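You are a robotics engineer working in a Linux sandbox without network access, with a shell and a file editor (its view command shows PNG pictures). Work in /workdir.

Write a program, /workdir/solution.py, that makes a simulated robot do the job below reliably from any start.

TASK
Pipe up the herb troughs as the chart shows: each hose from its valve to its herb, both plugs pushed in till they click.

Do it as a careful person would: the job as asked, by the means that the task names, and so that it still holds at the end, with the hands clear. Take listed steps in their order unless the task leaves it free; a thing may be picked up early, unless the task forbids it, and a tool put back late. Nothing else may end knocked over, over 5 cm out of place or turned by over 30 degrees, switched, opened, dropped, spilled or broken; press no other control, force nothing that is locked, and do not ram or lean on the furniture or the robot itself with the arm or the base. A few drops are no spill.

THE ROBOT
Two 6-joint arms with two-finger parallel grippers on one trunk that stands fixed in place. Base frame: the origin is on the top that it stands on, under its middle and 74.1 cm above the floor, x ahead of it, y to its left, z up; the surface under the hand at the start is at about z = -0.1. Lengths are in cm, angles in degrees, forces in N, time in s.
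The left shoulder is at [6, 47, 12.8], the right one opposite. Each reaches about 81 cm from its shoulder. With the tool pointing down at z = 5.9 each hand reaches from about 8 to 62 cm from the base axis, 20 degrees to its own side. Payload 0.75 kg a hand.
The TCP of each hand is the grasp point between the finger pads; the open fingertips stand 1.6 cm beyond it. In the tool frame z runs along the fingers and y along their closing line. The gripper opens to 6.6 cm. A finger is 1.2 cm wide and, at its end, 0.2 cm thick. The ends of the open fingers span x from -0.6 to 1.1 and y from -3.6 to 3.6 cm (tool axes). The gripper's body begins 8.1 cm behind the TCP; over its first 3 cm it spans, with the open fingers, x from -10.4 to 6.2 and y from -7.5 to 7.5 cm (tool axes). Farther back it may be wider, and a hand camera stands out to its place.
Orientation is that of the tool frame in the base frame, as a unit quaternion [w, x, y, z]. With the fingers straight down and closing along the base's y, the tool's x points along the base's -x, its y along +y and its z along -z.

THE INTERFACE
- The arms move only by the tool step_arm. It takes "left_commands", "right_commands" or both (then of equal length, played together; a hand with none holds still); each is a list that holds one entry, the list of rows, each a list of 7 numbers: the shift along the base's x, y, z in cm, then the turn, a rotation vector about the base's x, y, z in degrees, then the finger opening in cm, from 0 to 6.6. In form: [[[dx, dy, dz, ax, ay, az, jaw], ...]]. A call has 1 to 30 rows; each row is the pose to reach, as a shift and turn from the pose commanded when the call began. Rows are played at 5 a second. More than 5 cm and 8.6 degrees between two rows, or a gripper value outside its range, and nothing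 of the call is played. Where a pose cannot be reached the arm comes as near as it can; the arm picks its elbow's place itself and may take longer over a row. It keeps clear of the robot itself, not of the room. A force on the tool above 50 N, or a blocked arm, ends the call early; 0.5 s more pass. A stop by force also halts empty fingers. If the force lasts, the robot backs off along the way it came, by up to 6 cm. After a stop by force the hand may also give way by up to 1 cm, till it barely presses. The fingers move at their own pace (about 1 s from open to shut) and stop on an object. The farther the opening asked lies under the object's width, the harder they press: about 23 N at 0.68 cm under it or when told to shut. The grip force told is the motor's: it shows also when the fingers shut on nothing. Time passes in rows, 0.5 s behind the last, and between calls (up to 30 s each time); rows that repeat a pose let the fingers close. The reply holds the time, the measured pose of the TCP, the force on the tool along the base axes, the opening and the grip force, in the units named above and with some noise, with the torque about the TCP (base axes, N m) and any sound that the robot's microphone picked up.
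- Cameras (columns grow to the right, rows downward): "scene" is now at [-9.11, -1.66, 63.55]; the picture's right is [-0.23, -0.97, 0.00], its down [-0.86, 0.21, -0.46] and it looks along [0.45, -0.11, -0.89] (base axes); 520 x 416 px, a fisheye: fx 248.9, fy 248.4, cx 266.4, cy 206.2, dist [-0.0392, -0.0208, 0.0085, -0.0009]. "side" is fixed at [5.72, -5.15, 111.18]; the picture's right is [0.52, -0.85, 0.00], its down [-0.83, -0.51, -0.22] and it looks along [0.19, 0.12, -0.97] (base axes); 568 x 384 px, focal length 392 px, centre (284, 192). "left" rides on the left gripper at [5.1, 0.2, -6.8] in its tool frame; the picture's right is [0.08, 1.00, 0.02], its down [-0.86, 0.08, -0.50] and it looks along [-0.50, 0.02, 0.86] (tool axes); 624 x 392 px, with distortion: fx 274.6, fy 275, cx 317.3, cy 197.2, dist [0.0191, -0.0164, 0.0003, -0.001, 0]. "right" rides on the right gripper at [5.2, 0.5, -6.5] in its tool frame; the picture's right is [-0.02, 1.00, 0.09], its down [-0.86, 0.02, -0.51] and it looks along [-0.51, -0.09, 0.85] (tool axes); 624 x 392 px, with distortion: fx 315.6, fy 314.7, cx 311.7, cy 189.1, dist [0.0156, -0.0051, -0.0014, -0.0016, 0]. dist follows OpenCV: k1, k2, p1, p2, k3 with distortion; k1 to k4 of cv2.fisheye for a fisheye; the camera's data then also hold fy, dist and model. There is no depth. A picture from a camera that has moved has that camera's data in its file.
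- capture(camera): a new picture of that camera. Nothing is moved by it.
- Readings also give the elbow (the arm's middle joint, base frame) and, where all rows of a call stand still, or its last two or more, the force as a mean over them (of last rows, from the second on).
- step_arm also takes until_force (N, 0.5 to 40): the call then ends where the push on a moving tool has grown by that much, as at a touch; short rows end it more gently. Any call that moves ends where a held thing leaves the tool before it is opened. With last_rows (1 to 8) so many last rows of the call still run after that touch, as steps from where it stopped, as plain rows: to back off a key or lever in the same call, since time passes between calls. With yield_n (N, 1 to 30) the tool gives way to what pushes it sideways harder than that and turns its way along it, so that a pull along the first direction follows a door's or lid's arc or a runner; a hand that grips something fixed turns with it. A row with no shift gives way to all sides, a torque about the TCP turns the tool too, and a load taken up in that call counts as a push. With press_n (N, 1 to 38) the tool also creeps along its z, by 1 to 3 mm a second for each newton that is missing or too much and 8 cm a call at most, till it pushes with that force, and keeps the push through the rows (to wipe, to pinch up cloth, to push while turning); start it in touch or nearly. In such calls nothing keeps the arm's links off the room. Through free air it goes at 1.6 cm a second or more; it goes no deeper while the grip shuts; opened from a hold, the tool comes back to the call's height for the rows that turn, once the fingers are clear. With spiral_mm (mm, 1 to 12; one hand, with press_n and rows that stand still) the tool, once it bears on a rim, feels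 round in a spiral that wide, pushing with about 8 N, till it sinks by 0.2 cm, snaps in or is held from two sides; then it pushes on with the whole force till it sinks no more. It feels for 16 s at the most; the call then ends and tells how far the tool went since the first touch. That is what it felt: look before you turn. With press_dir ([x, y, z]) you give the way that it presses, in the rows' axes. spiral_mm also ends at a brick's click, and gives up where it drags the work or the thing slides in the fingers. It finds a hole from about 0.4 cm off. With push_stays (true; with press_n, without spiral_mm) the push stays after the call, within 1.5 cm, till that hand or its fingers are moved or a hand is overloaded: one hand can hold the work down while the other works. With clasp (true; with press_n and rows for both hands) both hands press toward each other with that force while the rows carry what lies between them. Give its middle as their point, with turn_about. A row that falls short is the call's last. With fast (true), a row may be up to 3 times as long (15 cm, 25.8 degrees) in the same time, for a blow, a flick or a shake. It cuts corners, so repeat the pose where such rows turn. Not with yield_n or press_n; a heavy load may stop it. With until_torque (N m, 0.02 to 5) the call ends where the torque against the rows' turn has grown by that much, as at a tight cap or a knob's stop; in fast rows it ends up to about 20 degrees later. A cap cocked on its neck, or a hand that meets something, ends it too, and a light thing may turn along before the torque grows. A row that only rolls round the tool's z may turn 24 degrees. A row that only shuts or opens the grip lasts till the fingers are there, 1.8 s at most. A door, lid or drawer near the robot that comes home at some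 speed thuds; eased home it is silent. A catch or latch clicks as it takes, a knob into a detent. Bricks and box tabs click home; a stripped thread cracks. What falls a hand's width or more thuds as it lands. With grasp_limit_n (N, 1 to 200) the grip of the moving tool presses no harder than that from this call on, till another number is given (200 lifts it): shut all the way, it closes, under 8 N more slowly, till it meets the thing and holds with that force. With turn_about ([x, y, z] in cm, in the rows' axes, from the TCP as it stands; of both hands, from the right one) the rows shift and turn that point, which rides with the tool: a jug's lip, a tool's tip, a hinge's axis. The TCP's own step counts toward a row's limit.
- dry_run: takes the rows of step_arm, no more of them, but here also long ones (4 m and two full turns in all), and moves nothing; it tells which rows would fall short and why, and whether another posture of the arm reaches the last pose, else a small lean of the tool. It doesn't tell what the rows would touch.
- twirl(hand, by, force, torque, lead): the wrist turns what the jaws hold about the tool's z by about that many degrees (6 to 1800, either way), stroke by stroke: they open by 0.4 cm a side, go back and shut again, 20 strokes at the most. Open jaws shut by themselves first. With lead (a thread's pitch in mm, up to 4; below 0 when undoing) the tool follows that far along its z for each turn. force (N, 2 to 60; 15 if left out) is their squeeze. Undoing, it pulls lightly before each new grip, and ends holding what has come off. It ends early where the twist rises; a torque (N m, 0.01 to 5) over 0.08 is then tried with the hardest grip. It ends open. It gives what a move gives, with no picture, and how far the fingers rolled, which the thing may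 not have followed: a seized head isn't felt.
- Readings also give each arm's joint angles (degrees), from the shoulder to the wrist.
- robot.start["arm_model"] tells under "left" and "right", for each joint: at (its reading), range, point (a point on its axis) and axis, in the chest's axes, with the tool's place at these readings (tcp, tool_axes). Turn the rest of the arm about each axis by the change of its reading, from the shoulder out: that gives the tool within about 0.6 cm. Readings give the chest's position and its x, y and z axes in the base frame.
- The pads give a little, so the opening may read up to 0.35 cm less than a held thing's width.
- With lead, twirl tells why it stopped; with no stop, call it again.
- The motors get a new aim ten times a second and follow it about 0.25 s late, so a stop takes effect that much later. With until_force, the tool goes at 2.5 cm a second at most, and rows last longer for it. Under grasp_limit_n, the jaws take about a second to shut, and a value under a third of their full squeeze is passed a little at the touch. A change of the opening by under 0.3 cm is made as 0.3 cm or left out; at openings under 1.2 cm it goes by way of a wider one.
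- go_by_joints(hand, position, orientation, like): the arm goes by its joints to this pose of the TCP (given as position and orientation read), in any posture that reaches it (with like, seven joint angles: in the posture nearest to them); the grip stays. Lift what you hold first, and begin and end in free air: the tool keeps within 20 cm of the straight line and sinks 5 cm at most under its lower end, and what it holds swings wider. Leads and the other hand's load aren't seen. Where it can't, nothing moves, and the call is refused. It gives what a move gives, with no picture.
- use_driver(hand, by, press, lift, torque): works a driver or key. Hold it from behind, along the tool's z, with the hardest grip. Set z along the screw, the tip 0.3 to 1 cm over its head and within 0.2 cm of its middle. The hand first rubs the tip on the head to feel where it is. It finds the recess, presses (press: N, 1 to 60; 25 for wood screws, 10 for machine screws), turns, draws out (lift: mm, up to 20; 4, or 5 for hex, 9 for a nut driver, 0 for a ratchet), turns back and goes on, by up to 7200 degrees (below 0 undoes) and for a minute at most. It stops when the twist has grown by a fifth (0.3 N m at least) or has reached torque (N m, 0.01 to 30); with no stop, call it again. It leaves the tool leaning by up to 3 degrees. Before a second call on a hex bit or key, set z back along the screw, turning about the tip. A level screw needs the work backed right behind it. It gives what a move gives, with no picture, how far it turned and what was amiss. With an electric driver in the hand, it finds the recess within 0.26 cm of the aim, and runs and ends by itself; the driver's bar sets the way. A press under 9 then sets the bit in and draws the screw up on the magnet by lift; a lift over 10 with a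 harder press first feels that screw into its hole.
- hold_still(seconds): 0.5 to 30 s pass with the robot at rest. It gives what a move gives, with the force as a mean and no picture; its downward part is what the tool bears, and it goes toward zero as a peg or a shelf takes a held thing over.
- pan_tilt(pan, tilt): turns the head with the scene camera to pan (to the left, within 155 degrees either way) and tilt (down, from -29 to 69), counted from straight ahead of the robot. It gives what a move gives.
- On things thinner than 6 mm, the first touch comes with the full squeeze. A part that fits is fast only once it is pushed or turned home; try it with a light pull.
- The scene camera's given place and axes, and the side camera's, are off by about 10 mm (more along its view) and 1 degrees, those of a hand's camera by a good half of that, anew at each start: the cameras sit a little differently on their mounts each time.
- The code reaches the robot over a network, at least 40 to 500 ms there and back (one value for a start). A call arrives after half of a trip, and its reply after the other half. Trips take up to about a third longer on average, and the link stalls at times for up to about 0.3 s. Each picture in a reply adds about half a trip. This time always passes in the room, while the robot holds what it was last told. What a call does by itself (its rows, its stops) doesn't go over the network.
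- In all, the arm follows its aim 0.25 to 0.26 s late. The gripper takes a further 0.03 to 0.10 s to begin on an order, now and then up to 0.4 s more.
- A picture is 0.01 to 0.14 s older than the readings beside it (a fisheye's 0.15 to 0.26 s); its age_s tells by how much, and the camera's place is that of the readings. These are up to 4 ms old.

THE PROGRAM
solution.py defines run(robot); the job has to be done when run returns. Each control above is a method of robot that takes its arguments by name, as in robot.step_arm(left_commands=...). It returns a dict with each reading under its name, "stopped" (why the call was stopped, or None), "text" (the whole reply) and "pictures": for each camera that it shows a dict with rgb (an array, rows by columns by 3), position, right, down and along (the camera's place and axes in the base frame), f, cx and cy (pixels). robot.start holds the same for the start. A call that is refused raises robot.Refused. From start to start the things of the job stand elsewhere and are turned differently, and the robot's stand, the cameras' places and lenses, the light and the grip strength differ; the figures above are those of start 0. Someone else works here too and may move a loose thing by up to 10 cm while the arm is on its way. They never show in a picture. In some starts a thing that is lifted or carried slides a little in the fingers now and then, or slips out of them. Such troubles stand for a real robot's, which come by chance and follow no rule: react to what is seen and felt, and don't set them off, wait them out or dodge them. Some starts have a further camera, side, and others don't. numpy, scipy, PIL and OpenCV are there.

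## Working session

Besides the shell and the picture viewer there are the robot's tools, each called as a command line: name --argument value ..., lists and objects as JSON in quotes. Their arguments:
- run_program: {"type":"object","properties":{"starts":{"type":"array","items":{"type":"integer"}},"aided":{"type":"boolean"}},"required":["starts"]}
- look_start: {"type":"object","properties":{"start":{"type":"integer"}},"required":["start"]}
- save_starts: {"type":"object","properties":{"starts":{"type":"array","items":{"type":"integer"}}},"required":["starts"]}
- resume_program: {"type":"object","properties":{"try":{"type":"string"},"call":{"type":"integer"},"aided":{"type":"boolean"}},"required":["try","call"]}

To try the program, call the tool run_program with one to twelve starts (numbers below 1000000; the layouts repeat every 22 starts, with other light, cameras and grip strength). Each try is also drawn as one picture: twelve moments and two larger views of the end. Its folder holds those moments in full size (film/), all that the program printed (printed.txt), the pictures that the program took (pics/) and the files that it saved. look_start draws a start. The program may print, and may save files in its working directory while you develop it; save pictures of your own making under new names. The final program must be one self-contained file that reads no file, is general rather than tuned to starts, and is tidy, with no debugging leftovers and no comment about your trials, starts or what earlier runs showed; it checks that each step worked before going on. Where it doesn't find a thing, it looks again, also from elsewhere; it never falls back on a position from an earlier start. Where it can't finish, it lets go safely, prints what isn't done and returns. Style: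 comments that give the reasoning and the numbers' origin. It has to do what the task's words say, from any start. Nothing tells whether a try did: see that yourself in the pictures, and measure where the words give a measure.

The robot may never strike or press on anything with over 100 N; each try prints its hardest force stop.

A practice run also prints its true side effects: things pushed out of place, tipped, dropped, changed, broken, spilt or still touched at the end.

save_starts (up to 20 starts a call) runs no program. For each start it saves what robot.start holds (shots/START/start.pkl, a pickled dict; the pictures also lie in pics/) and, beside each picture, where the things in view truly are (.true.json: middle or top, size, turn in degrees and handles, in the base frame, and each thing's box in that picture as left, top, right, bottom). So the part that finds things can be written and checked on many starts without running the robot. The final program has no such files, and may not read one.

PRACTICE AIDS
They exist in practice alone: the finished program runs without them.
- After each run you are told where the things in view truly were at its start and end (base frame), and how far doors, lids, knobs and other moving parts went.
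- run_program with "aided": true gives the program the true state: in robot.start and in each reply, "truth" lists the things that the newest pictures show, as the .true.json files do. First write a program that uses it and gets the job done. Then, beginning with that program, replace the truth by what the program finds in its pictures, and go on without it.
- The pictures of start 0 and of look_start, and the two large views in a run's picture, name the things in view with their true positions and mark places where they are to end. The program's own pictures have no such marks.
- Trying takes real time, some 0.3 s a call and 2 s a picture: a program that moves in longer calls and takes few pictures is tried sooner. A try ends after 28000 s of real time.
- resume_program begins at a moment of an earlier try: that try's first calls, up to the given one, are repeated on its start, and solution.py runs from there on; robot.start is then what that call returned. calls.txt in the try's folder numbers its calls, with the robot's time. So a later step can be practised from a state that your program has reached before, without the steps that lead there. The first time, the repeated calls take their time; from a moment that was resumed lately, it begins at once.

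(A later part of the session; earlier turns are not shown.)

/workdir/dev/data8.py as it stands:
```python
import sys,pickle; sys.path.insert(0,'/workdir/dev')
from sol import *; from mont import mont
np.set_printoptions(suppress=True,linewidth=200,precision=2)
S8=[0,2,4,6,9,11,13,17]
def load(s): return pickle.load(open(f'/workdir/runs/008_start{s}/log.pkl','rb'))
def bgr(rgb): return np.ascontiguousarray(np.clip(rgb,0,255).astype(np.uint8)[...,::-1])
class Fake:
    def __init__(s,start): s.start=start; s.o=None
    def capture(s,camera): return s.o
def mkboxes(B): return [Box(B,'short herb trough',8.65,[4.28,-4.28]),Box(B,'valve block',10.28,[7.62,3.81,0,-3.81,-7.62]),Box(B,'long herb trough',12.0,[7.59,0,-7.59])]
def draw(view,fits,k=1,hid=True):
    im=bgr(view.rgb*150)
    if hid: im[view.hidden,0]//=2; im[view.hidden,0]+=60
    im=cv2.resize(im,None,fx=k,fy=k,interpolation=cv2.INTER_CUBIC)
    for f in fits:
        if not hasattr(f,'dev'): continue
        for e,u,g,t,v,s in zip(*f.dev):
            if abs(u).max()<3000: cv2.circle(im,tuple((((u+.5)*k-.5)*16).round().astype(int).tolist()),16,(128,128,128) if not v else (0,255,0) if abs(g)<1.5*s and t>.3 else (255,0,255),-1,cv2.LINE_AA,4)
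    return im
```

```bash
cd /workdir; sed -n 520,890p parts/60_job.py
```

```text
                                + abs(bend) / 40, hold, place, yaw, goal, trail, spot))
        pulls = []
        for cost, (arm, flip, tilt), place, yaw, goal, trail, spot in cheapest(options)[:150]:
            first, last = hand(place, yaw + flip, tilt), hand(goal, trail + flip, tilt)
            if len(pulls) < 12 and self.planner.rate(arm, [first, *between([first, last], 3, 20)]) < 6:
                pulls.append((cost + 8 * (self.plan(end, spot, trail) is None), arm, first, last))
        return next((pull[1:] for pull in cheapest(pulls)), None)

    def pull_clear(self, arm, end):
        """Draws the inspected plug onto open ground by its hose; tells whether a way was found."""
        at, behind = self.plug.place, self.plug.place - 8 * heading(yaw_of(self.plug.way))
        if not self.aim_camera(arm, np.array([min(at[0], behind[0]), (at[1] + behind[1]) / 2, at[2]]), 0, 0, 26):
            return False
        view = arm.look_wide()
        learn(view, self.plug, met=0.4)
        pull = self.plan_pull(view, end)
        if pull is None:
            return False
        arm, (p0, r0), (p1, r1) = pull
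        self.planner.go(self.use(arm), backed(p0, r0, 7))
        arm.settle(*backed(p0, r0, 2))
        arm.move(p0, r0, pace=0.25, push=GENTLY)
        with arm.opened(0):
            arm.tow([(p0 + UP, r0), (p1 + UP, r1)], step=1.3, most=2.5, push=GENTLY)
        return True


# ---------------------------------------------------------------------------
# Pushing plugs in, and the job as a whole
# ---------------------------------------------------------------------------
class Job(Handling):
    PATIENCE = 8        # setbacks after which a plug is given up
    SIGHT_ERROR = 0.08 * UP     # a spigot in its socket is measured that much above it

    def sight_socket(self, arm, end, slip=0.4, shove=0.02):
        """Measures plug and box in one picture; the box may have been shoved by so
        many cm. Returns whether it was made out, and where the spigot's end is."""
        view = arm.look()
        self.check_grip(view, slip)
        seen = end.box.follow(view, shove * Box.SWAY, 0.5 * Box.SWAY, met=0.55)
        return seen, self.tip(end)

    def tip(self, end):
        """The spigot's end from the socket's mouth: in, left, up."""
        return (self.plug.world([TIP, 0, 0]) - end.seat(TIP)) @ turn([0, 0, end.box.yaw]) - self.SIGHT_ERROR

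    def tip_pose(self, end, tip, roll):
        """The hand's pose that brings the spigot's end there, pointing into the socket.
        Once in, the plug takes its slope from the socket, give or take a degree;
        levelling it against that would only turn it in the fingers, more each time."""
        pitch = np.clip(pitch_of(self.plug.way), -1, 1.5) if tip[0] > 0.3 else 0.0
        place = end.seat(0) + turn([0, 0, end.box.yaw]) @ (tip + self.SIGHT_ERROR) - TIP * np.radians(pitch) * UP
        return self.plug_pose(place, end.box.yaw, roll, pitch)

    def line_up(self, arm, end, approach, seen):
        """Brings the spigot to the socket's mouth. The plug hides the socket for the
        last 1.5 cm; there the rest of the box's face guides it. Joints that
        keep their way are the most exact, so every correction also goes forward."""
        first = [approach.standoff + 0.5, *(depth for depth in (-2.3, -1.3, -0.7) if depth > approach.standoff + 0.5)]
        for depths in [first, (-0.4,)] + 2 * [(-1.7, -1.1, -0.7), (-0.4,)]:
            for depth in depths:
                arm.move(*self.tip_pose(end, end.aim(depth), approach.roll), pace=0.4)
                seen_before, (seen, tip) = seen, self.sight_socket(arm, end)
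                if depth < -1.2 and not (seen or seen_before):
                    raise Setback("the socket is not where it was")
            if norm((tip - end.aim(0))[1:]) < 0.14:     # the mouth is a funnel that catches from about 2 mm
                break
        if not self.grip_is_sound():
            raise Setback("the plug has slid in the fingers")
        arm.move(*self.tip_pose(end, end.aim(-0.05), approach.roll), pace=0.4, push=GENTLY)

    def twist(self, arm, pose, most, push, down=0.0):
        """Rolls the hand about the plug's axis and back to the pose, to either side by
        as much of most degrees as there is room for, and pushes along the axis and down (N).
        The strokes ease in and out, to shake the box less."""
        def rolled(angle):
            return pose[0] - lever + turn(angle * axis) @ lever, turn(angle * axis) @ pose[1]

        def is_free(angle):
            track = arm.chain.follow(arm.q, [pose, rolled(angle / 2), rolled(angle)])
            return (arm.chain.allows(track, 6) and arm.chain.stretch(track[-1]) < 60.2
                    and abs(track[-1] - track[0]).max() < 45        # a nearly straight wrist would have to spin
                    and (abs(angle) < 7 or self.planner.clearance(arm, track[-1:])[1] > 0))

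        lever, axis, via = arm.pose()[0] - self.plug.place, heading(yaw_of(self.plug.way)), []
        angles = [next(filter(is_free, way * np.arange(abs(most), 0, -4)), 0) for way in np.sign([most, -most])]
        angles *= 1 + int(np.ptp(angles) < 25)
        for first, last in zip([0, *angles], [*angles, 0]):
            phases = np.linspace(0, np.pi, 3 + int(abs(last - first) / 3.7))[1:]
            via += map(rolled, first + (last - first) * (1 - np.cos(phases)) / 2)
        arm.move(*pose, via=via[:-1], pace=0.95, push=push * axis - down * UP)

    def draw_box(self, arm, end, roll):
        """Slides the box to where it should be by the held plug, which sticks in its
        socket even half way in, as long as it is not twisted."""
        box, strays = end.box, [np.inf] * 3
        while 0.5 < box.stray < strays[-3] - 0.3:       # as long as three steps still gain something
            strays.append(box.stray)
            tip, seat, step = self.tip(end), end.seat(), box.way_back * 0.7 / max(box.stray, 0.7)
            with box.supposed(step):
                pose, way = self.tip_pose(end, tip, roll), unit(end.seat() - seat)
                is_free = self.planner.rate(arm, [pose]) < np.inf
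            if tip[0] < 0.15 or not is_free:
                return
            arm.move(*pose, pace=0.3, push=2 * way)
            # The box has come as far as the plug.
            self.belief.x[box.pose] += step
            self.belief.x[box.pose[:2]] += (turn([0, 0, box.yaw]) @ (self.tip(end) - tip))[:2]
            self.sight_socket(arm, end, slip=1.0, shove=0.15)

    def press_home(self, arm, end, roll):
        """Twists the plug to and fro under a light push until it clicks; tells whether it did.

        A straight push takes about 15 N. A box may give way at half of that, and
        once it has slid it goes on sliding at 3 N; the other hand cannot reach the
        troughs to hold them. Twisted, the plug creeps in at 2 to 5 N. So the push
        grows only while the plug sticks. A box that slides is held down on the table
        through the plug, and is drawn back if it has gone far all the same.
        """
        box, push, hold, deepest, blind = end.box, 2.0, 0.0, -1.0, 0
        hand, seat, tilt, stray = arm.pose()[0], end.seat(), self.plug.tilt, box.stray
        for step in range(60):
            seen, tip = self.sight_socket(arm, end, slip=1.0, shove=0.04 + 0.5 * norm(arm.pose()[0] - hand))
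            inside, off_axis = tip[0] > 0.1, norm(tip[1:]) > 0.4
            if tip[0] > 0.3 and not off_axis and box.stray > (1.5 if arm.heard_click else stray + 2.5):
                self.draw_box(arm, end, roll)
                tip, seat = self.tip(end), end.seat()
            hand, blind = arm.pose()[0], 0 if seen else blind + 1
            shoved = box.stray > stray + (2.5 if inside else 1.5)
            missed = off_axis or not inside and push > (5.5 if tip[0] > -0.1 else 3.5)
            at_stop = tip[0] > SEATED + 0.3 or push > (7 if tip[0] > SEATED - 0.1 else 12)
            if arm.heard_click or missed or shoved or at_stop or blind > 2:
                break
            # The spigot bears the more, the deeper it is; beyond 6 N the plug tips in the fingers.
            bearable = np.clip(10 * tip[0], 0, 6)
            if (end.seat() - seat) @ heading(box.yaw) > 0.22:
                push = push if hold < bearable else max(push - 1, 2.0)
                hold, seat = hold + 1.5, end.seat()
            elif tip[0] < deepest + 0.03:
                push += 0.5 if push < 4 else 0.3
            deepest = max(deepest, tip[0])
            # A plug that tips forward in the fingers shows that the arm is pulling it up.
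            down = min(max(hold, 0.4 * (self.plug.tilt - tilt)), bearable)
            # Once the socket holds the spigot's end, the hand lines up with that, or it would wedge it.
            # The first twists are small, to let it find the mouth.
            aim = tip + [0.05, 0, 0] if inside else end.aim(0.1)
            self.twist(arm, self.tip_pose(end, aim, roll), (22 if inside or step > 1 else 8) * (-1) ** step, push, down)
        return arm.heard_click

    def draw_out(self, arm, end):
        """Twists the plug out again, since a plain pull would drag the box along.
        Returns how deep it still is."""
        p = arm.pose()[0]
        for _ in range(12):
            depth = self.sight_socket(arm, end, slip=1.0, shove=0.1 + 0.5 * norm(arm.pose()[0] - p))[1][0]
            (p, rot), axis = arm.pose(), heading(end.box.yaw)
            if depth < 0.1:
                arm.move(p - 3 * axis, rot, pace=0.3, push=GENTLY)
                return depth - 3
            self.twist(arm, (p - 0.05 * axis, rot), 22, -2.5)
        return depth

    def work_in(self, arm, end, roll):
        """Works the lined-up plug in. Tells whether it is in the socket now, clicked or stuck."""
        arm.heard_click, end.filled = end.clicked, False    # for planning, its own plug is no obstacle
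        if end.box.home is None:
            end.box.home = self.belief.x[end.box.pose]
        try:
            # Should a click go unheard, the plug is deep and withstands a pull.
            depth = SEATED if self.press_home(arm, end, roll) else self.draw_out(arm, end)
            end.clicked = depth > SEATED - 0.2
        except Setback as setback:      # leave it, rather than drag the box about by it
            print(f"{end}: {setback}")
            depth, end.clicked = self.tip(end)[0], arm.heard_click
        end.filled = end.clicked or depth > 0.1
        return end.filled

    def leave(self, arm, end, approach):
        """Lets go of a plug in its socket, and backs off without catching its hose."""
        self.let_go(arm)
        (p, rot), axis = arm.pose(), heading(end.box.yaw)
        arm.move(p + approach.standoff * axis + approach.lift * UP, rot,
                 via=[backed(p, rot, 0.6 * approach.lift)], pace=0.4, push=GENTLY)
        if not end.clicked:
            raise Setback("the plug is stuck short of the click")

    def connect(self, arm, end):
        """Carries the held plug to its socket and pushes it home."""
        approach = self.approach(arm, end, self.plug.tilt)
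        if approach.strain == np.inf:
            raise Setback("the socket cannot be reached with this grip")
        goal = self.plug_pose(end.seat(approach.standoff) + approach.lift * UP, end.box.yaw, approach.roll)
        if not self.carry(arm, end, goal):
            raise Setback("there is no free way to the socket")
        seen, _ = self.sight_socket(arm, end, slip=1.5, shove=0.1)
        if not self.grip_is_sound() or abs(pitch_of(self.plug.way)) > 12:
            raise Setback("the plug has slid in the fingers")
        for _ in range(3):
            self.line_up(arm, end, approach, seen)
            if self.work_in(arm, end, approach.roll):
                return self.leave(arm, end, approach)
            end.misses += 1
        raise Setback("the plug does not go in")

    def reseat(self, end):
        """Takes a new grip on a plug in its socket, which has not clicked or whose box has strayed."""
        if self.measure_depth(end) is None:
            end.filled = end.clicked
            raise Setback("the plug is not to be seen in its socket")
        grips = self.grips_for(end)
        if not grips:
            raise Setback("the socket cannot be reached")
        _, arm, tilt = grips[0]
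        approach = self.approach(arm, end, tilt)
        self.grip(arm, tilt, roll=approach.roll)
        if not self.work_in(arm, end, approach.roll):
            raise Setback("the plug has to be put in anew")
        self.leave(arm, end, approach)

    def make_room(self, ends):
        """Chooses a small shift of a box that opens the way to its sockets, which another box bars."""
        def strain(aside):
            with box.supposed(box.way_back - box.aside + aside):
                if Planner(box.others, self.chart, self.plug).gaps(box.world(rim)).min() < 0.7:
                    return np.inf
                return sum(self.least_strain(end) for end in ends if end.box is box) + 0.3 * norm(aside / Box.SWAY)

        box = ends[0].box
        rim = cuboid(4.8 * SIGNS, (box.half_length + 0.7) * np.linspace(-1, 1, 15), [1])
        box.aside = min(cuboid([0, -3, 3], [0, -3, 3], [0, -12, 12, -24, 24]), key=strain)
        ends[0].setbacks += 2

    def handle(self):
        """The connection by whose plug a box that has strayed can best be drawn back, if any."""
        options = []
        for box in self.boxes:
            ends = [end for end in self.ends if end.box is box and end.clicked and end.setbacks < self.PATIENCE]
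            if box.stray > 3.2:
                before = [(self.least_strain(end), end.seat()) for end in ends]
                with box.supposed(box.way_back):
                    options += [(strain + self.least_strain(end) + end.setbacks - norm(end.seat() - seat), end)
                                for end, (strain, seat) in zip(ends, before) if strain < self.BARRED]
        return next((option[1] for option in cheapest(options)), None)

    def fetch(self, end, place, arm):
        """Brings the plug that was sighted at place to its socket, or else to where it can be taken better."""
        view = place is not None and self.inspect(arm, end.colour, place) or self.search(end)
        self.planner.tether = next((twin.seat(-5) for twin in self.ends if twin.colour == end.colour and twin.filled), None)
        crowding, run_up, draw_back, crossed = self.way_in(view)
        place, yaw = self.plug.place, yaw_of(self.plug.way)
        direct = self.plan(end, place, yaw)
        grip = direct or self.any_grip(place, yaw)
        # A hose right across the fingers' place is a crowding of about 1. One that
        # merely crosses the plug mostly slides off, so that gets a try.
        hemmed_in = crowding > 0.1 or end.setbacks >= 1 and (crossed or run_up > 1)
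        end.pulled = (grip is None or hemmed_in and not end.pulled) and self.pull_clear(view.arm, end)
        if end.pulled or not direct:
            end.setbacks += 0.4     # so that this cannot go on for ever
        if end.pulled:
            return
        if grip is None:
            raise Setback("the plug cannot be taken as it lies")
        self.grip(*grip, run_up, crowded=crowding > 0.1)
        self.lift(grip[0], draw_back)
        if direct:
            self.connect(grip[0], end)
        else:
            self.lay_down(grip[0], end)

    def candidates(self):
        """(cost, end, place, yaw) for the loose plugs in the scene picture, the most promising first."""
        sighted, allowed = [], self.open_ground(self.scene)
        for colour in COLOURS:
            ends = sorted((e for e in self.ends if e.colour == colour and not e.filled), key=lambda e: e.seat()[1])
            plugs = find_plugs(self.scene, colour, allowed, len(ends))
            # The right plug goes to the right socket, so that the hose gets no loop.
            plugs.sort(key=lambda plug: plug[0][1])
            if len(plugs) == 1:
                ends.sort(key=lambda e: norm(e.seat() - plugs[0][0]))
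            sighted += [(end, *plug, ends) for end, plug in zip(ends, plugs)]
        options = []
        for end, place, yaw, ends in sighted:
            # Short carries disturb least, and a hose that is begun gets finished.
            effort = np.mean([norm(e.seat() - at) + 30 * self.clutter(at, way) for e, at, way, _ in sighted if e in ends])
            # Before its sockets a hose hangs in the air, where it bars the way to other plugs.
            hanging = np.array([[e.seat(depth) for depth in range(0, -13, -2)] for e in ends])
            barred = sum((ramp(norm((hanging - at)[..., :2]), 5.5, 2.5) * [35, 35, 35, 25, 15, 8, 5]).max()
                         for other, at, *_ in sighted if other not in ends)
            # While one plug is carried the other creeps towards the boxes and under
            # other hoses, so the one that has less room goes first.
            room = min(self.planner.gaps(place[None])[0], 12) - 25 * self.clutter(place, yaw) + 2 * end.box.is_trough
            cost = effort + barred + room + 25 * len(ends) + 12 * end.setbacks - 30 * end.pulled
            options.append((cost, end, place, yaw))
        return cheapest(options)

    def next_step(self, ends):
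        """(end, place, arm): best a plug that can go straight in, else any in sight, else one to search for."""
        hindrances = [max(self.hindrance(end), 1.5) for end in ends]
        ends = [end for end, hindrance in zip(ends, hindrances) if hindrance == min(hindrances)]
        fewest = min(end.setbacks for end in ends)
        options = [option[1:] for option in self.candidates() if option[1] in ends and option[1].setbacks < fewest + 3]
        for end, place, yaw in options:
            grip = self.plan(end, place, yaw)
            if grip:
                return end, place, grip[0]
        for end, place, _ in options:
            return end, place, self.nearer_arm(place)
        return min(ends, key=lambda end: end.setbacks), None, None

    def check_plugs(self):
        """Looks whether the plugs are still home: a tug on a hose may have drawn one."""
        for end in sorted((end for end in self.ends if end.clicked), key=lambda end: end.seat(-10)[1]):
            depth = self.measure_depth(end)
            end.clicked = depth is not None and depth > SEATED - 0.3    # it is measured to about 1 mm

    def attempt(self, step, end, *arguments):
        """Takes a step for one connection, and frees the hand if it fails."""
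        try:
            step(end, *arguments)
        except Setback as setback:
            print(f"{end}: {setback}")
            end.setbacks += 1
            if self.plug.arm and end.filled:
                self.let_go(self.plug.arm)
            elif self.plug.arm:
                self.lay_down(self.plug.arm, end)

    def work(self):
        """Connects plug after plug, until a last look finds nothing more to do."""
        checked = False
        for _ in range(70):
            self.look_over()
            ends = [end for end in self.ends if not end.clicked and end.setbacks < self.PATIENCE]
            for box in set(self.boxes) - {end.box for end in ends}:
                box.aside = np.zeros(3)
            handle, unlatched = self.handle(), [end for end in ends if end.filled]
            reachable = [end for end in ends if self.grips_for(end)]
            if unlatched:
                self.attempt(self.reseat, unlatched[0])
            elif handle:
                handle.setbacks += 3
                self.attempt(self.reseat, handle)
            elif reachable:
                self.attempt(self.fetch, *self.next_step(reachable))
            elif ends:
                self.make_room(ends)
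            elif checked:
                return
            else:
                self.check_plugs()
            checked = not (ends or handle)


def run(robot):
    job = Job(robot)
    for _ in range(3):
        try:
            if not job.ends:
                job.prepare()
            job.work()
            break
        except (Setback, robot.Refused) as setback:
            print(f"Interrupted: {setback}")
    for arm in job.arms:
        with contextlib.suppress(Setback, robot.Refused):
            if job.plug.arm is arm:
                job.let_go(arm)
            job.park(arm)
    missing = [str(end) for end in job.ends if not end.clicked] if job.ends else ["all plugs"]
    missing += [f"putting the {box.name} back" for box in job.boxes if box.stray > 5]
    print("Not done: " + ", ".join(missing) if missing else "All hoses are connected.")
```

```bash
cd /workdir; cat parts/10_base.py parts/20_arm.py
```

```text
import collections
import contextlib
import itertools

import cv2
import numpy as np
from scipy import ndimage
from scipy.optimize import linear_sum_assignment
from scipy.spatial.transform import Rotation

# ---------------------------------------------------------------------------
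# Dimensions (cm), measured on rectified pictures of the parts. All parts share
# one size factor of a few percent, which is estimated while surveying.
# ---------------------------------------------------------------------------
BODY_R, BODY_HALF = 0.70, 1.28      # the plug's coloured barrel
SPIGOT_R, TIP = 0.25, 2.275         # TIP: barrel's middle to the spigot's end
SLEEVE_R, SLEEVE_END_R = 0.45, 0.33  # the black sleeve, as long as the spigot
HOSE_R = 0.25
SEATED = 0.9                        # how deep the spigot is when it clicks
SOCKET_Z, LABEL_Z = 4.6, 7.08       # above the table, on all three boxes
HOLE_R, DISC_R = 0.29, 1.015        # a socket's hole; the black disc round it on a trough
LABEL_HALF = (2.78, 0.73)
FACE = 4.62                         # a box's middle to its front face

UP = np.array([0.0, 0.0, 1.0])
SIGNS = np.array([-1.0, 1.0])
TOOL_DOWN = np.diag([-1.0, 1.0, -1.0])
FINGER_END = 1.6                    # fingertips beyond the TCP
JAW_OPEN, JAW = 6.6, 2.4            # JAW: 5 mm beside the barrel; wider jaws scoop up hoses
GENTLY = np.zeros(3)                # the push of a move that may touch something
COLOURS = ("red", "yellow", "blue", "white", "orange")
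CAMERA_ERROR = np.array([0.8, 0.8, 1.3, 1.0, 1.0, 1.0])    # cm and degrees, as the robot's data say


class Setback(Exception):
    """A step did not work; the caller makes the hand safe and tries anew."""


def turn(vector):
    """Rotation matrix of a rotation vector in degrees."""
    return cv2.Rodrigues(np.radians(np.asarray(vector, float)))[0]


def turn_of(matrix):
    return np.degrees(Rotation.from_matrix(matrix).as_rotvec())


def square_up(matrix):
    """The rotation nearest to a matrix of rounded axes."""
    u, _, vt = np.linalg.svd(matrix)
    return u @ vt


def norm(v):
    return np.linalg.norm(v, axis=-1)


def unit(v):
    return v / (norm(v)[..., None] + 1e-12)


def ramp(value, low, high):
    return np.clip((value - low) / (high - low), 0, 1)


def cheapest(options):
    """Sorts tuples that begin with a cost, and leaves out the impossible ones."""
    return sorted((option for option in options if option[0] < np.inf), key=lambda option: option[0])


def wrap(angle):
    return (angle + 180.0) % 360.0 - 180.0


def heading(yaw, pitch=0.0):
    yaw, pitch = np.radians(yaw), np.radians(pitch)
    return np.array([np.cos(yaw) * np.cos(pitch), np.sin(yaw) * np.cos(pitch), np.sin(pitch)])


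def yaw_of(v):
    return np.degrees(np.arctan2(v[1], v[0]))


def pitch_of(v):
    return np.degrees(np.arctan2(v[2], norm(v[:2])))


def attitude(yaw, tilt):
    """Tool axes with the fingers closing across yaw and pointing forward by tilt."""
    return turn([0, 0, yaw]) @ turn([0, -tilt, 0]) @ TOOL_DOWN


def between(poses, cm, degrees):
    """Poses after the first, on straight lines through the others, at most that far apart."""
    steps = []
    for (p0, r0), (p1, r1) in zip(poses, poses[1:]):
        shift, spin = np.subtract(p1, p0), turn_of(r1 @ r0.T)
        n = max(1, int(np.ceil(max(norm(shift) / cm, norm(spin) / degrees))))
        steps += [(p0 + shift * k / n, turn(spin * k / n) @ r0) for k in range(1, n + 1)]
    return steps


# ---------------------------------------------------------------------------
# The arms
# ---------------------------------------------------------------------------
class Chain:
    """Kinematics of one arm, from the robot's own arm model."""

    JOINTS = [0, 1, 3, 4, 5, 6]     # the model's third entry is a locked joint

    def __init__(self, model, chest):
        self.at = np.array(model["at"])[self.JOINTS]
        self.range = np.array(model["range"])[self.JOINTS]
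        self.points = np.array(model["point"])[self.JOINTS] + chest
        self.axes = unit(np.array(model["axis"])[self.JOINTS])
        self.tcp = np.array(model["tcp"]) + chest
        self.tool = square_up(np.array(model["tool_axes"]).T)

    def links(self, q):
        """TCP, tool axes, and each joint's point and axis."""
        rot, shift = np.eye(3), np.zeros(3)
        points, axes = np.empty((6, 3)), np.empty((6, 3))
        for k in range(6):
            points[k], axes[k] = rot @ self.points[k] + shift, rot @ self.axes[k]
            rot = rot @ turn(self.axes[k] * (q[k] - self.at[k]))
            shift = points[k] - rot @ self.points[k]
        return rot @ self.tcp + shift, rot @ self.tool, points, axes

    def pose(self, q):
        return self.links(q)[:2]

    def stretch(self, q):
        """How far the wrist is from the shoulder: 60.6 cm with a straight elbow."""
        points = self.links(q)[2]
        return norm(points[4] - points[1])

    def solve(self, p, rot, q):
        """Joint angles near q that give the pose, or None if there are none."""
        q = np.array(q, float)
        for _ in range(25):
            tcp, tool, points, axes = self.links(q)
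            error = np.r_[p - tcp, np.degrees(cv2.Rodrigues(rot @ tool.T)[0].ravel())]
            if abs(error).max() < 2e-3:
                return q
            jac = np.vstack([np.radians(np.cross(axes, tcp - points).T), axes.T])
            step = np.linalg.solve(jac.T @ jac + 1e-5 * np.eye(6), jac.T @ error)
            q += step * min(1.0, 25.0 / abs(step).max())
        return None

    def follow(self, q, poses):
        """Joint angles for a run of poses that starts near q, or None."""
        track = []
        for p, rot in poses:
            q = self.solve(p, rot, q)
            if q is None:
                return None
            track.append(q)
        return np.array(track)

    def allows(self, track, margin):
        """Whether there is a track, and it keeps so many degrees from the joints' ends."""
        return track is not None and ((track > self.range[:, 0] + margin) & (track < self.range[:, 1] - margin)).all()


class Friction:
    """Learns by how much each joint's command has to lead the joint.

    A joint only moves once its command leads it by a friction angle, over a
    degree at the shoulder, and it sags with its load by as much again: each is
    a centimetre at the fingers. One Kalman filter per joint fits
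    lead = way * (a + b * load) + c * load + d to every move that is made.
    """

    # Starting values (degrees) from stepping each joint to and fro.
    STICK = np.array([0.15, 1.1, 0.4, 0.12, 0.15, 0.05])
    SAG = np.array([0.0, 0.6, 0.5, 0.0, 0.0, 0.0])

    def __init__(self, chain):
        self.chain = chain
        self.state = np.c_[self.STICK, np.zeros(6), self.SAG, np.zeros(6)]
        self.cov = np.array([np.diag(np.square([0.3 * k, 0.3 * k, 0.6, 0.2])) for k in self.STICK])

    def terms(self, q, way):
        _, _, points, axes = self.chain.links(q)
        load = np.cross(axes, points[5] - points)[:, 2] / 50.0    # about 1 at full stretch
        return np.c_[way, way * abs(load), load, np.ones(6)]

    def lead(self, q, way):
        return (self.terms(q, way) * self.state).sum(axis=1)

    def learn(self, q, way, lead, usable, travel):
        for j, h in enumerate(self.terms(q, way)):
            self.cov[j, 3, 3] += 0.05 ** 2 + (0.01 * travel) ** 2
            if usable[j]:
                gain = self.cov[j] @ h / (h @ self.cov[j] @ h + 0.12 ** 2)
                self.state[j] += gain * np.clip(lead[j] - h @ self.state[j], -1.5, 1.5)
                self.cov[j] -= np.outer(gain, h @ self.cov[j])


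class Arm:
    """Moves one soft arm and keeps its latest readings.

    The fingers are up to 1.5 cm and 6 degrees from where the motors say. That is
    modelled as an error in each joint: a fixed part, and a part that wanders
    with the posture. Both are learnt from what the hand's camera sees.
    """

    ROW_CM, ROW_DEG, ROWS = 4.8, 8.3, 30    # within step_arm's 5 cm, 8.6 deg, 30 rows
    STIFFNESS = np.array([270, 270, 270, 90, 90, 40])   # N cm per degree, with the fingers pinned
    WANDER = np.array([0.2, 0.3, 0.3, 0.6, 0.6, 0.6])   # degrees: a few mm each at the fingers

    def __init__(self, robot, name, belief):
        self.robot, self.name, self.belief = robot, name, belief
        self.side = 1 if name == "left" else -1
        self.chain = Chain(robot.start["arm_model"][name], np.array(robot.start["chest position"]))
        self.shoulder, self.friction = self.chain.points[1], Friction(self.chain)
        self.offsets = belief.add(0, [1.0, 0.7, 0.7, 3.0, 3.0, 3.0])
        self.wander = belief.add(0, self.WANDER)
        self.mount = belief.add(0, 0.6 * CAMERA_ERROR)
        self.way = np.zeros(6)      # the way each joint was last turned
        self.heard_click, self.table_colour = False, None
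        self.q_read = np.array(robot.start[name + "_joint angles"], float)[Chain.JOINTS]
        self.read(robot.start)
        p, rot = self.aim = self.chain.pose(self.q_read)
        place, axes = camera_pose(robot.start["pictures"][name])
        self.camera = ((place - p) @ rot, rot.T @ axes)     # in the tool's frame
        self.jaw = min(self.opening, JAW_OPEN)

    @property
    def q(self):
        return self.q_read + self.belief.x[self.offsets] + self.belief.x[self.wander]

    def pose(self):
        return self.chain.pose(self.q)

    def read(self, reply):
        w, x, y, z = reply[self.name + "_orientation"]
        self.note_pose(np.array(reply[self.name + "_position"]), Rotation.from_quat([x, y, z, w]).as_matrix(),
                       np.array(reply[self.name + "_joint angles"], float)[Chain.JOINTS])
        self.opening = reply[self.name + "_opening"]
        self.heard_click |= any(sound in str(reply.get("heard")) for sound in ("snap", "click"))

    def note_pose(self, p, rot, near):
        # The pose is told more finely than the joint angles, so refine them by it.
        q = self.chain.solve(p, rot, near)
        q = near if q is None else q
        self.belief.fade(self.wander, np.exp(-(0.1 + abs(q - self.q_read).max()) / 60), self.WANDER)
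        self.q_read = q

    def look(self):
        picture = self.robot.capture(camera=self.name)["pictures"][self.name]
        # The arm may have crept since its last reply; the camera's place tells.
        place, axes = camera_pose(picture)
        rot = axes @ self.camera[1].T
        self.note_pose(place - rot @ self.camera[0], rot, self.q_read)
        view = View(picture, self.belief, self.mount, self)
        if self.table_colour is None:
            self.table_colour = view.table_colour
        Fingers(self).hide(view)
        return view

    def look_wide(self):
        """A picture with the fingers spread, out of the camera's way."""
        with self.opened(JAW_OPEN):
            return self.look()

    def command(self, poses, rest=2):
        """Commands straight lines through the poses (as the motors count), then rests."""
        rows = between([self.aim, *poses], self.ROW_CM, self.ROW_DEG)
        rows += [(rows or [self.aim])[-1]] * rest
        while rows:
            p0, r0 = self.aim
            # A row's turn counts from the call's start and must stay under half a turn.
            part = list(itertools.takewhile(lambda row: norm(turn_of(row[1] @ r0.T)) < 150, rows[:self.ROWS]))
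            rows = rows[len(part):]
            table = [[*map(float, p - p0), *map(float, turn_of(r @ r0.T)), float(self.jaw)] for p, r in part]
            reply = self.robot.step_arm(**{self.name + "_commands": [table]})
            self.read(reply)
            self.aim = part[-1]
            if reply["stopped"]:
                self.aim = self.chain.pose(self.q_read)
                raise Setback(f"the {self.name} arm {reply['stopped']}")
            if any("out of reach" in key for key in reply):
                # The command now stands where the arm got to; how far beyond is not told.
                self.aim = self.chain.pose(self.q_read + self.friction.lead(self.q_read, self.way))
                raise Setback(f"the {self.name} arm fell short of a pose")

    def anchor(self, pose=None):
        """Sets the commanded pose to a known one, as step_arm only takes changes. The
        arm goes there by its joints, which is safe only high up, and bends its wrist down."""
        p, rot = pose or self.aim
        x, y, z, w = Rotation.from_matrix(rot).as_quat()
        like = np.insert(self.chain.at, 2, 0.0)
        self.read(self.robot.go_by_joints(hand=self.name, position=p.tolist(), orientation=[w, x, y, z], like=like.tolist()))
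        self.aim = p, rot

    def give(self, q):
        """The degrees by which each joint gives way to a newton at the fingers, along x, y and z."""
        tcp, _, points, axes = self.chain.links(q)
        return np.cross(axes, tcp - points) / self.STIFFNESS[:, None]

    def move(self, p, rot, via=(), pace=1.0, push=None):
        """Goes to a pose, allowing for the joints' errors and friction.
        push is a force (N) to exert meanwhile. It is None in free air, and only
        such moves tell anything about the friction. Returns the force that holds
        the fingers back, judged by how far the joints stay behind."""
        start = self.q_read
        track = self.chain.follow(self.q, between([self.pose(), *via, (p, rot)], 3.0 * pace, 6.0 * pace))
        if not self.chain.allows(track, 2):
            raise Setback(f"a pose is out of the {self.name} arm's reach")
        track = track - (self.q - start)
        rows = []
        for before, q in zip([start, *track], track):
            way, self.way = self.way, np.where(abs(q - before) < 0.03, self.way, np.sign(q - before))
            lead = self.friction.lead(q, self.way)
            if push is not None:
                # Just aiming deeper would push away from the shoulder, as the arm is
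                # seven times stiffer that way than across; so each joint gets its share.
                lead += self.give(q) @ push
            if pace < 1 and (way != self.way).sum() > bool(rows):
                # Joints that turn back take up their lead first, or the wrist would run ahead.
                rows.append(self.chain.pose(before + lead))
            rows.append(self.chain.pose(q + lead))
        self.command(rows)
        if push is None:
            seen = q + lead - self.q_read
            usable = (self.way * (self.q_read - start) > 0.1) | (self.way * (seen - lead) > 0)
            self.friction.learn(self.q_read, self.way, seen, usable, abs(q - start)[:3].max())
        return np.linalg.lstsq(self.give(q), q - self.q_read, rcond=None)[0]

    def tow(self, poses, step, most, push=None):
        """Goes through the poses in steps, but turns back where a hose holds the fingers
        with over most N: it would drag a box along. A free move reads up to 2 N, seldom
        more, so a second reading has to agree. Tells whether it got through."""
        steps = [self.pose(), *between([self.pose(), *poses], step, 30)]
        for before, pose in zip(steps, steps[1:]):
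            way = unit(pose[0] - before[0]) * [1, 1, 0]
            if all(self.move(*pose, push=push) @ way > most for _ in range(2)):
                self.move(*before, push=GENTLY)
                return False
        return True

    def settle(self, p, rot):
        """Goes to a pose, and corrects till it is within a millimetre."""
        for _ in range(3):
            at, axes = self.pose()
            if norm(at - p) < 0.1 and norm(turn_of(axes @ rot.T)) < 1.5:
                break
            self.move(p, rot, pace=0.3)
            if norm(self.pose()[0] - p) > 0.9:      # a free arm misses by 0.6 cm at most
                raise Setback("something is in the hand's way")

    def set_jaw(self, jaw):
        if jaw != self.jaw:
            self.jaw = jaw
            self.command([], rest=4)

    @contextlib.contextmanager
    def opened(self, jaw):
        """Has the fingers at another opening than the usual one for a while."""
        try:
            yield self.set_jaw(jaw)
        finally:
            self.set_jaw(JAW)
```

```bash
cd /workdir; sed -n 1,140p parts/40_things.py; cat dev/smoke.py; cat dev/t_job.py
```

```text
# ---------------------------------------------------------------------------
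# The things
# ---------------------------------------------------------------------------
def cuboid(xs, ys, zs):
    return np.array(list(itertools.product(xs, ys, zs)), float)


def circle(x, radius, y=0.0, z=0.0):
    """Points round a circle that faces along x."""
    angles = np.linspace(0, 2 * np.pi, 32, endpoint=False)
    return np.c_[np.full(32, x), y + radius * np.cos(angles), z + radius * np.sin(angles)]


def rounded(corners, radius):
    """Points on a cuboid whose edges are rounded off."""
    octant = unit(cuboid(*[[0, 0.45, 1]] * 3)[1:])
    return (corners[:, None] + radius * (octant - 1) * np.sign(corners - corners.mean(axis=0))[:, None]).reshape(-1, 3)


class Fingers(Thing):
    """An arm's own fingertips, which show how its camera sits on the hand."""

    colour, index, in_front = "black", [], True

    def __init__(self, arm):
        self.frame, self.gap = arm.pose, arm.opening / 2 + 0.02

    def wedge(self, side, length):
        """A finger's last cm: its end, 1 by 0.15 cm, and how it grows from there."""
        end = np.array([[-0.4, 0, 0], [0.6, 0, 0], [0.6, 0.15, 0], [-0.4, 0.15, 0]]) + [0, self.gap, FINGER_END]
        growth = np.array([[-0.295, 0.075, -1], [0.21, 0.075, -1], [0.21, 0.434, -1], [-0.295, 0.434, -1]])
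        return np.vstack([end, end + length * growth]) * [1, side, 1]

    def edges(self, view):
        edges = np.vstack([self.outline(view, TINT, self.wedge(side, 4.3), 90) for side in (1, -1)])
        return edges[edges[:, 2] > FINGER_END - 4]

    def features(self, view):
        return np.array([-view.grey, -view.grey])

    def hide(self, view):
        # Farther back the fingers bulge out of the wedge; there their blackness tells.
        for side in (1, -1):
            corners = self.wedge(side, 7.0)
            bulge = np.vstack([corners, corners[4:] + [0.3, 1.5 * side, 0]])
            view.hidden |= view.fill(self.world(corners), 3) | view.fill(self.world(bulge), 5) & widen(view.grey < 0.1, 2)


class Box(Thing):
    """The valve block or a trough. Its frame stands on the table under its
    middle, with x pointing the way that plugs go in."""

    in_front = False
    SWAY = np.array([1.0, 1.0, 5.0])    # the changes of x, y and yaw that move its ends by a centimetre

    def __init__(self, belief, name, half_length, sockets):
        self.belief, self.name, self.half_length, self.sockets = belief, name, half_length, sockets
        self.is_trough = name != "valve block"
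        self.colour = "clay" if self.is_trough else "green"
        self.pose = belief.add(0, np.ones(3))
        self.index = np.r_[self.pose, belief.room]
        self.filled, self.labels = set(), {}        # by the socket's y
        self.others = []                            # the boxes that may stand in front of it
        self.home, self.aside = None, np.zeros(3)   # its pose when first touched; a wanted change from that
        self.marks = np.zeros((0, 6))               # points on the digits' edges, and the way into the paint
        if self.is_trough:
            self.body = cuboid(4.57 * SIGNS, half_length * SIGNS, [0.3, 9.19])
            plants = [cuboid([-3, 3], y + 3 * SIGNS, [9, 14]) for y in sockets]
            self.bulk = [cuboid(4.7 * SIGNS, (half_length + 0.2) * SIGNS, [0, 9.3]), *plants]
        else:       # the green part, which fills the front half of a grey foot
            self.body = rounded(cuboid([-FACE, 0.05], half_length * SIGNS, [2.09, 8.17]), 0.23)
            handles = cuboid([-4.0, -0.4], 8.5 * SIGNS, [8, 10])
            self.bulk = [self.body, cuboid(4.8 * SIGNS, (half_length + 0.7) * SIGNS, [0, 2.2]), handles]

    def frame(self):
        x, y, yaw = self.belief.x[self.pose]
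        return np.array([x, y, self.belief.table]), self.belief.size * turn([0, 0, yaw])

    @property
    def yaw(self):
        return self.belief.x[self.pose[2]]

    @property
    def way_back(self):
        """The change of pose that brings it to where it should be."""
        return np.zeros(3) if self.home is None else self.home + self.aside - self.belief.x[self.pose]

    @property
    def stray(self):
        return norm(self.way_back / self.SWAY)

    @contextlib.contextmanager
    def supposed(self, change):
        """Plans as if its pose were changed."""
        self.belief.x[self.pose] += change
        yield
        self.belief.x[self.pose] -= change

    def edges(self, view):
        edges = [self.outline(view, TINT, self.body, 70)]
        if view.arm is None:    # the scene camera shows no finer detail
            return edges[0]
        for y in self.sockets:
            if y not in self.filled:
                edges.append(self.outline(view, DARK, circle(-FACE, HOLE_R, y, SOCKET_Z), 12))
            if y not in self.filled and self.is_trough:
                edges.append(self.outline(view, TINT, circle(-FACE, DISC_R, y, SOCKET_Z), 20, -1))
            if self.is_trough:
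                label = cuboid([-FACE], y + LABEL_HALF[0] * SIGNS, LABEL_Z + LABEL_HALF[1] * SIGNS)
                edges.append(self.outline(view, TINT, label, 24, -1))
        if len(self.marks):
            points, inward = self.marks[:, :3], self.marks[:, 3:]
            normals = unit(view.project(self.world(points + 0.01 * inward)) - view.project(self.world(points)))
            edges.append(np.c_[points, normals, np.full(len(points), DARK)])
        edges = np.vstack(edges)
        sight_lines = np.linspace(view.p, self.world(edges[:, :3]), 25)
        return edges[~np.any([box.contains(sight_lines) for box in self.others], axis=(0, 1))]

    def contains(self, points):
        origin, axes = self.frame()
        local = (points - origin) @ np.linalg.inv(axes).T
        return ((local > self.body.min(axis=0)) & (local < self.body.max(axis=0))).all(axis=-1)

    def locate(self, view, allowed):
        """Looks for the box among the allowed pixels of a scene picture, unless it
        still shows best where it was. Tells whether it was found."""
        stayed = Fit(view, self).met
        if stayed > 0.8:
            return True
        patches = blobs(widen(view.masks[self.colour] & allowed, 2), 300)[:2]
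        before, sigma, guesses = (self.belief.x.copy(), self.belief.cov.copy()), [2.5, 2.5, 14], []
        for pixels, yaw in itertools.product(patches, range(-75, 76, 25)):
            place = view.on_level(pixels, self.belief.table + 5).mean(axis=0)
            self.belief.reset(self.pose, [*(place - self.body[:, 0].mean() * heading(yaw))[:2], yaw], sigma)
            fit = Fit(view, self)
            if abs(fit.values(self.pose)[2]) < 88:      # from afar its back looks like its front
                guesses.append((fit.met, *fit.values(self.pose)))
        if guesses and max(guesses)[0] > stayed + 0.1:
            self.belief.reset(self.pose, max(guesses)[1:], sigma)
            if learn(view, self):
from dump import *
for r in ('36','38'):
    for s in [s for s in states(r) if s['kind']=='scene'][:12:3]:
        j,v=thaw(s); print(r,s['n'],' '.join(f'{o[1].colour[0]}{o[1].box.name[0]}{o[0]:.0f}' for o in j.candidates()))
print(j.next_step([e for e in j.ends if not e.clicked]))
ims=[];A='31@750 40@388 40@714 42@585 38@711 34@581 22@543 36@693 41@651 38@588 41@228 23@695'.split()
for a in A:
    r,n=a.split('@'); s=[s for s in states(r) if s['kind']=='pull' and s['n']==int(n)][0]; j,v=thaw(s); im=pic(v); e=j.ends[s['end']]
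    j.planner.tether=next((t.seat(-5) for t in j.ends if t.colour==e.colour and t.filled),None)
    line(im,v,trace_hose(v,j.open_ground(v),j.plug.place,yaw_of(j.plug.way),14)[0],(0,255,0))
    for R,c in((s['r'],(255,0,0)),(j.plan_pull(v,e),(0,0,255))):
        if R: P=np.array([p+FINGER_END*rot[:,2] for p,rot in R[1:]]); P[:,2]+=.4; line(im,v,P,c); cv2.circle(im,v.project(P[0]).astype(int),7,c,1)
    c=v.project(j.plug.place).astype(int); x0=np.clip(c[0]-160,0,624-320); ims.append(im[:230,x0:x0+320])
mont(ims,'/workdir/view/a.png',4,1.15,A)


# ---- dev hooks
OV=None
def hook(cls,name,before=None,after=None):
    f=getattr(cls,name)
    def g(*a,**k):
        if before: before(*a,**k)
        r=f(*a,**k)
        if after:
            try: after(r,*a,**k)
            except Exception as e: dbg('hookerr',name,repr(e))
        return r
    setattr(cls,name,g)
def perr(P):
    if not t_plugs(P.colour): return ''
    at,ax=P.frame(); tp,td=t_near(P.colour,at); ax=square_up(ax)
    return f'err {(at-tp)@ax} yaw {wrap(yaw_of(ax[:,0])-yaw_of(td)):.0f} pitch {pitch_of(ax[:,0]):.0f}/{pitch_of(td):.0f}'
def berr(b):
    t_boxes(); k=b.name[0]
    if k not in TB: return ''
    return f'err {np.r_[b.frame()[0]-TB[k]["c"],b.yaw-TB[k]["yaw"]]} size {b.belief.size:.3f}/{TB[k]["s"]:.3f}'
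def a_accept(r,fit,*a,**k):
    th=fit.thing; name=getattr(th,'name',type(th).__name__)
    extra=perr(th) if isinstance(th,Plug) else berr(th) if isinstance(th,Box) else ''
    if isinstance(th,Plug) and th.arm: extra=f'held {th.belief.x[th.pose]} '+extra
    dbg('      fit',f'p{SPY.pic}',name,'ok' if r else 'NO',f'{fit.met:.2f}/{fit.seen:.0f} z{norm(fit.z):.1f}',extra)
    if OV: OV(fit)
hook(Fit,'accept',after=a_accept)
hook(Job,'grip',before=lambda j,arm,t,*a,**k:dbg('PICK',arm.name,j.plug.colour,j.belief.x[j.plug.pose],*a,t),after=lambda r,j,arm,*a,**k:dbg('  gripped',arm.opening,j.belief.x[j.plug.pose]))
hook(Job,'connect',before=lambda j,arm,e:dbg(' CONNECT',e,e.y,np.array(j.approach(arm,e,j.plug.tilt))))
hook(Job,'reseat',before=lambda j,e:dbg(' CONNECT',e,e.y,'CHECK reseat'))
hook(Job,'draw_box',before=lambda j,a,e,r:dbg('CHECK draw_box',e,e.box.way_back),after=lambda r,j,a,e,ro:dbg('CHECK drawn',e.box.way_back,berr(e.box)))
hook(Job,'make_room',after=lambda r,j,es:dbg('CHECK room',es[0],es[0].box.aside))
hook(Arm,'tow',after=lambda r,a,poses,**k:r or dbg(' TUG',a.pose()[0],'short',float(norm(a.pose()[0]-poses[-1][0]))))
hook(Job,'work_in',before=lambda j,arm,e,ro:dbg('  work_in roll',ro),after=lambda r,j,arm,e,ro:dbg('  work_in ->',r if e.clicked or not r else 'Stuck'))
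hook(Job,'twist',before=lambda j,arm,pose,angles,push,down=0:dbg('    twist',int(angles),f'd{down:.1f}',float(push)))
hook(Job,'lay_down',before=lambda *a,**k:dbg(' LAY DOWN'))
hook(Job,'way_in',after=lambda r,j,v:dbg(' WAY',j.plug.colour,f'p{SPY.pic}',np.array(r)))
hook(Job,'plan_pull',after=lambda r,j,v,e:dbg(' PULL',f'p{SPY.pic}',e,r and (r[0].name,r[1][0],r[2][0])))
hook(Arm,'set_jaw',after=lambda r,a,jaw:jaw==0 and dbg('   shut',a.opening))
hook(Job,'search',before=lambda j,e:dbg('CHECK search',e))
hook(Job,'fetch',before=lambda j,e,p,a:dbg('FETCH',e,p))
hook(Job,'measure_depth',after=lambda r,j,e:dbg('DEPTH' if r is not None and r>.7 else 'CHECK depth',e,r))
hook(Job,'survey',before=lambda j,arm,b:dbg('SURVEY',arm.name,b.name))
hook(Job,'prepare',after=lambda r,j:dbg('ENDS' if [e.y for e in j.ends]==[7.62,3.81,0,-3.81,-7.62,-4.28,7.59,4.28,0,-7.59] else 'CHECK ENDS',[(e.colour[0],e.box.name[0],e.y) for e in j.ends]))
hook(Job,'candidates',after=lambda r,j:dbg('CANDS',f'p{SPY.pic}',' '.join(f'{o[1].colour[0]}{o[1].box.name[0]}({o[2][0]:.0f},{o[2][1]:.0f},{o[3]:.0f})' for o in r)))
def a_sight(r,j,arm,end,*a,**k):
    s=''; t_boxes(); key=end.box.name[0]
    if key in TB and t_plugs(j.plug.colour):
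        tp,td=t_near(j.plug.colour,j.plug.frame()[0]); so,yaw=t_socket(key,end.y)
        fresh=any(t['name'][0]==key and t['name'] in NOM for t in SPY.truth)
        s=f'true {(tp+td*TIP*TB[key]["s"]-so)@turn([0,0,yaw])} yaw {wrap(yaw_of(td)-yaw):.0f} pitch {pitch_of(td):.0f}'+('' if fresh else ' (stale)')
    dbg('    sight',r[1],'' if r[0] else 'unseen',s)
hook(Job,'sight_socket',after=a_sight)
def a_move(r,arm,p,rot,*a,**k):
    at,ax=arm.pose(); q=arm.chain.solve(p,rot,arm.q)
    if norm(at-p)>MOVE_TOL and k.get('push') is None: dbg('     moveerr',arm.name[0],at-p,'dq',arm.q-q,'q',arm.q.round(0))
MOVE_TOL=float(__import__('os').environ.get('MOVE_TOL',0.6))
hook(Arm,'move',after=a_move)
def test(robot): return _run(robot)
```

```bash
cd /workdir; ls runs | tr '\n' ' '; echo; cat dev/fake.py; cat dev/o_room2.py; cat dev/o_ord.py
```

```text
002_start1 004_start1 005_start1 005_start3 006_start1 007_start1 008_start0 008_start11 008_start13 008_start17 008_start2 008_start4 008_start6 008_start9 009_start2 010_start2 011_start2 011_start24 011_start46 012_start2 013_start24 013_start46 014_start46 015_start24 015_start46 015_start68 016_start24 017_start24 018_start24 018_start46 019_start24 019_start90 020_start24 021_start24 021_start26 021_start28 021_start31 022_start24 022_start31 023_start22 023_start28 023_start31 023_start33 023_start35 023_start39 024_start22 025_start22 025_start28 025_start39 026_x39 027_x39 028_x39 029_x39 030_x39 031_x39 032_x39 033_start22 033_start23 033_start25 033_start31 033_start35 033_start39 034_start27 034_start29 034_start30 034_start32 034_start34 034_start36 034_start37 034_start38 034_start40 034_start41 034_start42 034_start43 035_start112 035_start23 035_start36 035_start37 035_start38 035_start39 035_start42 035_start44 035_start48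 035_start50 035_start55 035_start62 036_start36 037_start112 037_start23 037_start36 037_start37 037_start38 037_start39 037_start42 037_start44 037_start48 037_start50 037_start55 037_start62 038_x39 039_x55 040_start39 040_start47 040_start49 040_start50 040_start51 040_start52 040_start53 040_start55 040_start57 040_start61 040_start63 040_start66 041_x63 042_x63 043_start45 043_start54 043_start56 043_start58 043_start59 043_start60 043_start64 043_start65 043_start71 043_start83 043_start84 043_start85 044_x71 045_x71 046_x71 
import sys,time,glob,os; sys.path.insert(0,'/workdir/dev')
from data8 import *
def layouts():
    f='/workdir/dev/layouts.pkl'; LY=pickle.load(open(f,'rb')) if os.path.exists(f) else {}
    for d in sorted(glob.glob('/workdir/runs/*_start*')):
        s=int(d.split('start')[-1])%22
        if s in LY or int(d.split('/')[-1][:3])<21 or not os.path.exists(d+'/log.pkl'): continue
        B={}
        for e in pickle.load(open(d+'/log.pkl','rb'))['log'][:50]:
            for t in e.get('o',{}).get('truth',[]):
                if t['name'] in('short herb trough','long herb trough','valve block'): B[t['name'][0]]=(t['centre'],wrap(t['yaw']+90),t['size'])
        if len(B)==3: LY[s]=B
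    pickle.dump(LY,open(f,'wb')); return LY
LY=layouts()
CH={0:(53.9,2.5),2:(60,0),3:(60.9,1.4),4:(58.6,1.9),5:(59,-1.2),6:(61.6,-2.2),7:(61.5,5.4),8:(59.1,3.8),9:(62,-1.5),10:(61.9,1.8),11:(56.9,1.2),13:(49.6,4.5),14:(59.5,0),15:(54.8,2.6),16:(56.7,4.6),17:(61.2,3),18:(57.6,11),20:(56.4,-2.8),21:(60,-3.3)}
def job(s):
    rb=Fake(pickle.load(open(f'/workdir/shots/{s}/start.pkl','rb'))); J=Job(rb); L=LY[s%22]; b=J.belief
    for box in J.boxes: c,y,size=L[box.name[0]]; b.x[box.pose]=[c[0],c[1],y]
    b.x[b.room]=[-.4,L['l'][2][0]/24.]
    b.x[J.chart.pose]=[*CH.get(s%22,(57.5,0)),12.6,0]
    l,sh,v=J.boxes
    J.ends=[End(c,v,y) for c,y in zip(COLOURS,v.sockets)]+[End(c,*e) for c,e in zip(COLOURS,[(sh,-4.28),(l,7.59),(sh,4.28),(l,0.),(l,-7.59)])]
    return J
from fake import *
J=job(19); t=time.process_time()
for e in J.ends[:3]+J.ends[5:]: e.filled=e.clicked=True
b=J.block; b.home=J.belief.x[b.pose]; print(b.home,J.belief.x[J.chart.pose]); J.make_room(J.ends[3:5]); print(b.aside,time.process_time()-t,J.handle())
J.belief.x[b.pose]+=b.aside
for e in J.ends[:5]: g=J.grips_for(e); print(e,g and (g[0][0],g[0][2],J.approach(g[0][1],e,g[0][2])),J.hindrance(e))
for e in J.ends: e.filled=e.clicked=True
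b.aside=np.zeros(3); print(J.handle())
from fake import *
for s in (list(map(int,sys.argv[1:])) or sorted(LY)):
    J=job(s); t=time.process_time(); out=[]
    ends=J.ends[:5]
    while ends:
        h=[max(J.hindrance(e),1.5) for e in ends]; ok=[e for e,x in zip(ends,h) if x==min(h)]
        e=max(ok,key=J.hindrance); g=J.grips_for(e)
        out.append(f"{e.colour[0]}:{g[0][0]:.1f}{g[0][1].name[0]}{g[0][2]}/{J.approach(g[0][1],e,g[0][2])[1]}(h{J.hindrance(e):.1f},{len(ok)}/{len(ends)})" if g else e.colour[0]+':NONE'); e.box.filled.add(e.y); ends.remove(e)
    for e in J.ends[5:]:
        g=J.grips_for(e)
        if not g or g[0][0]>3.5: out.append(f"{e.colour[0]}{e.box.name[0]}:"+(f"{g[0][0]:.1f}{g[0][1].name[0]}{g[0][2]}/{J.approach(g[0][1],e,g[0][2])[1]}" if g else 'NONE'))
    print(s,*out,f'{time.process_time()-t:.0f}s')
```

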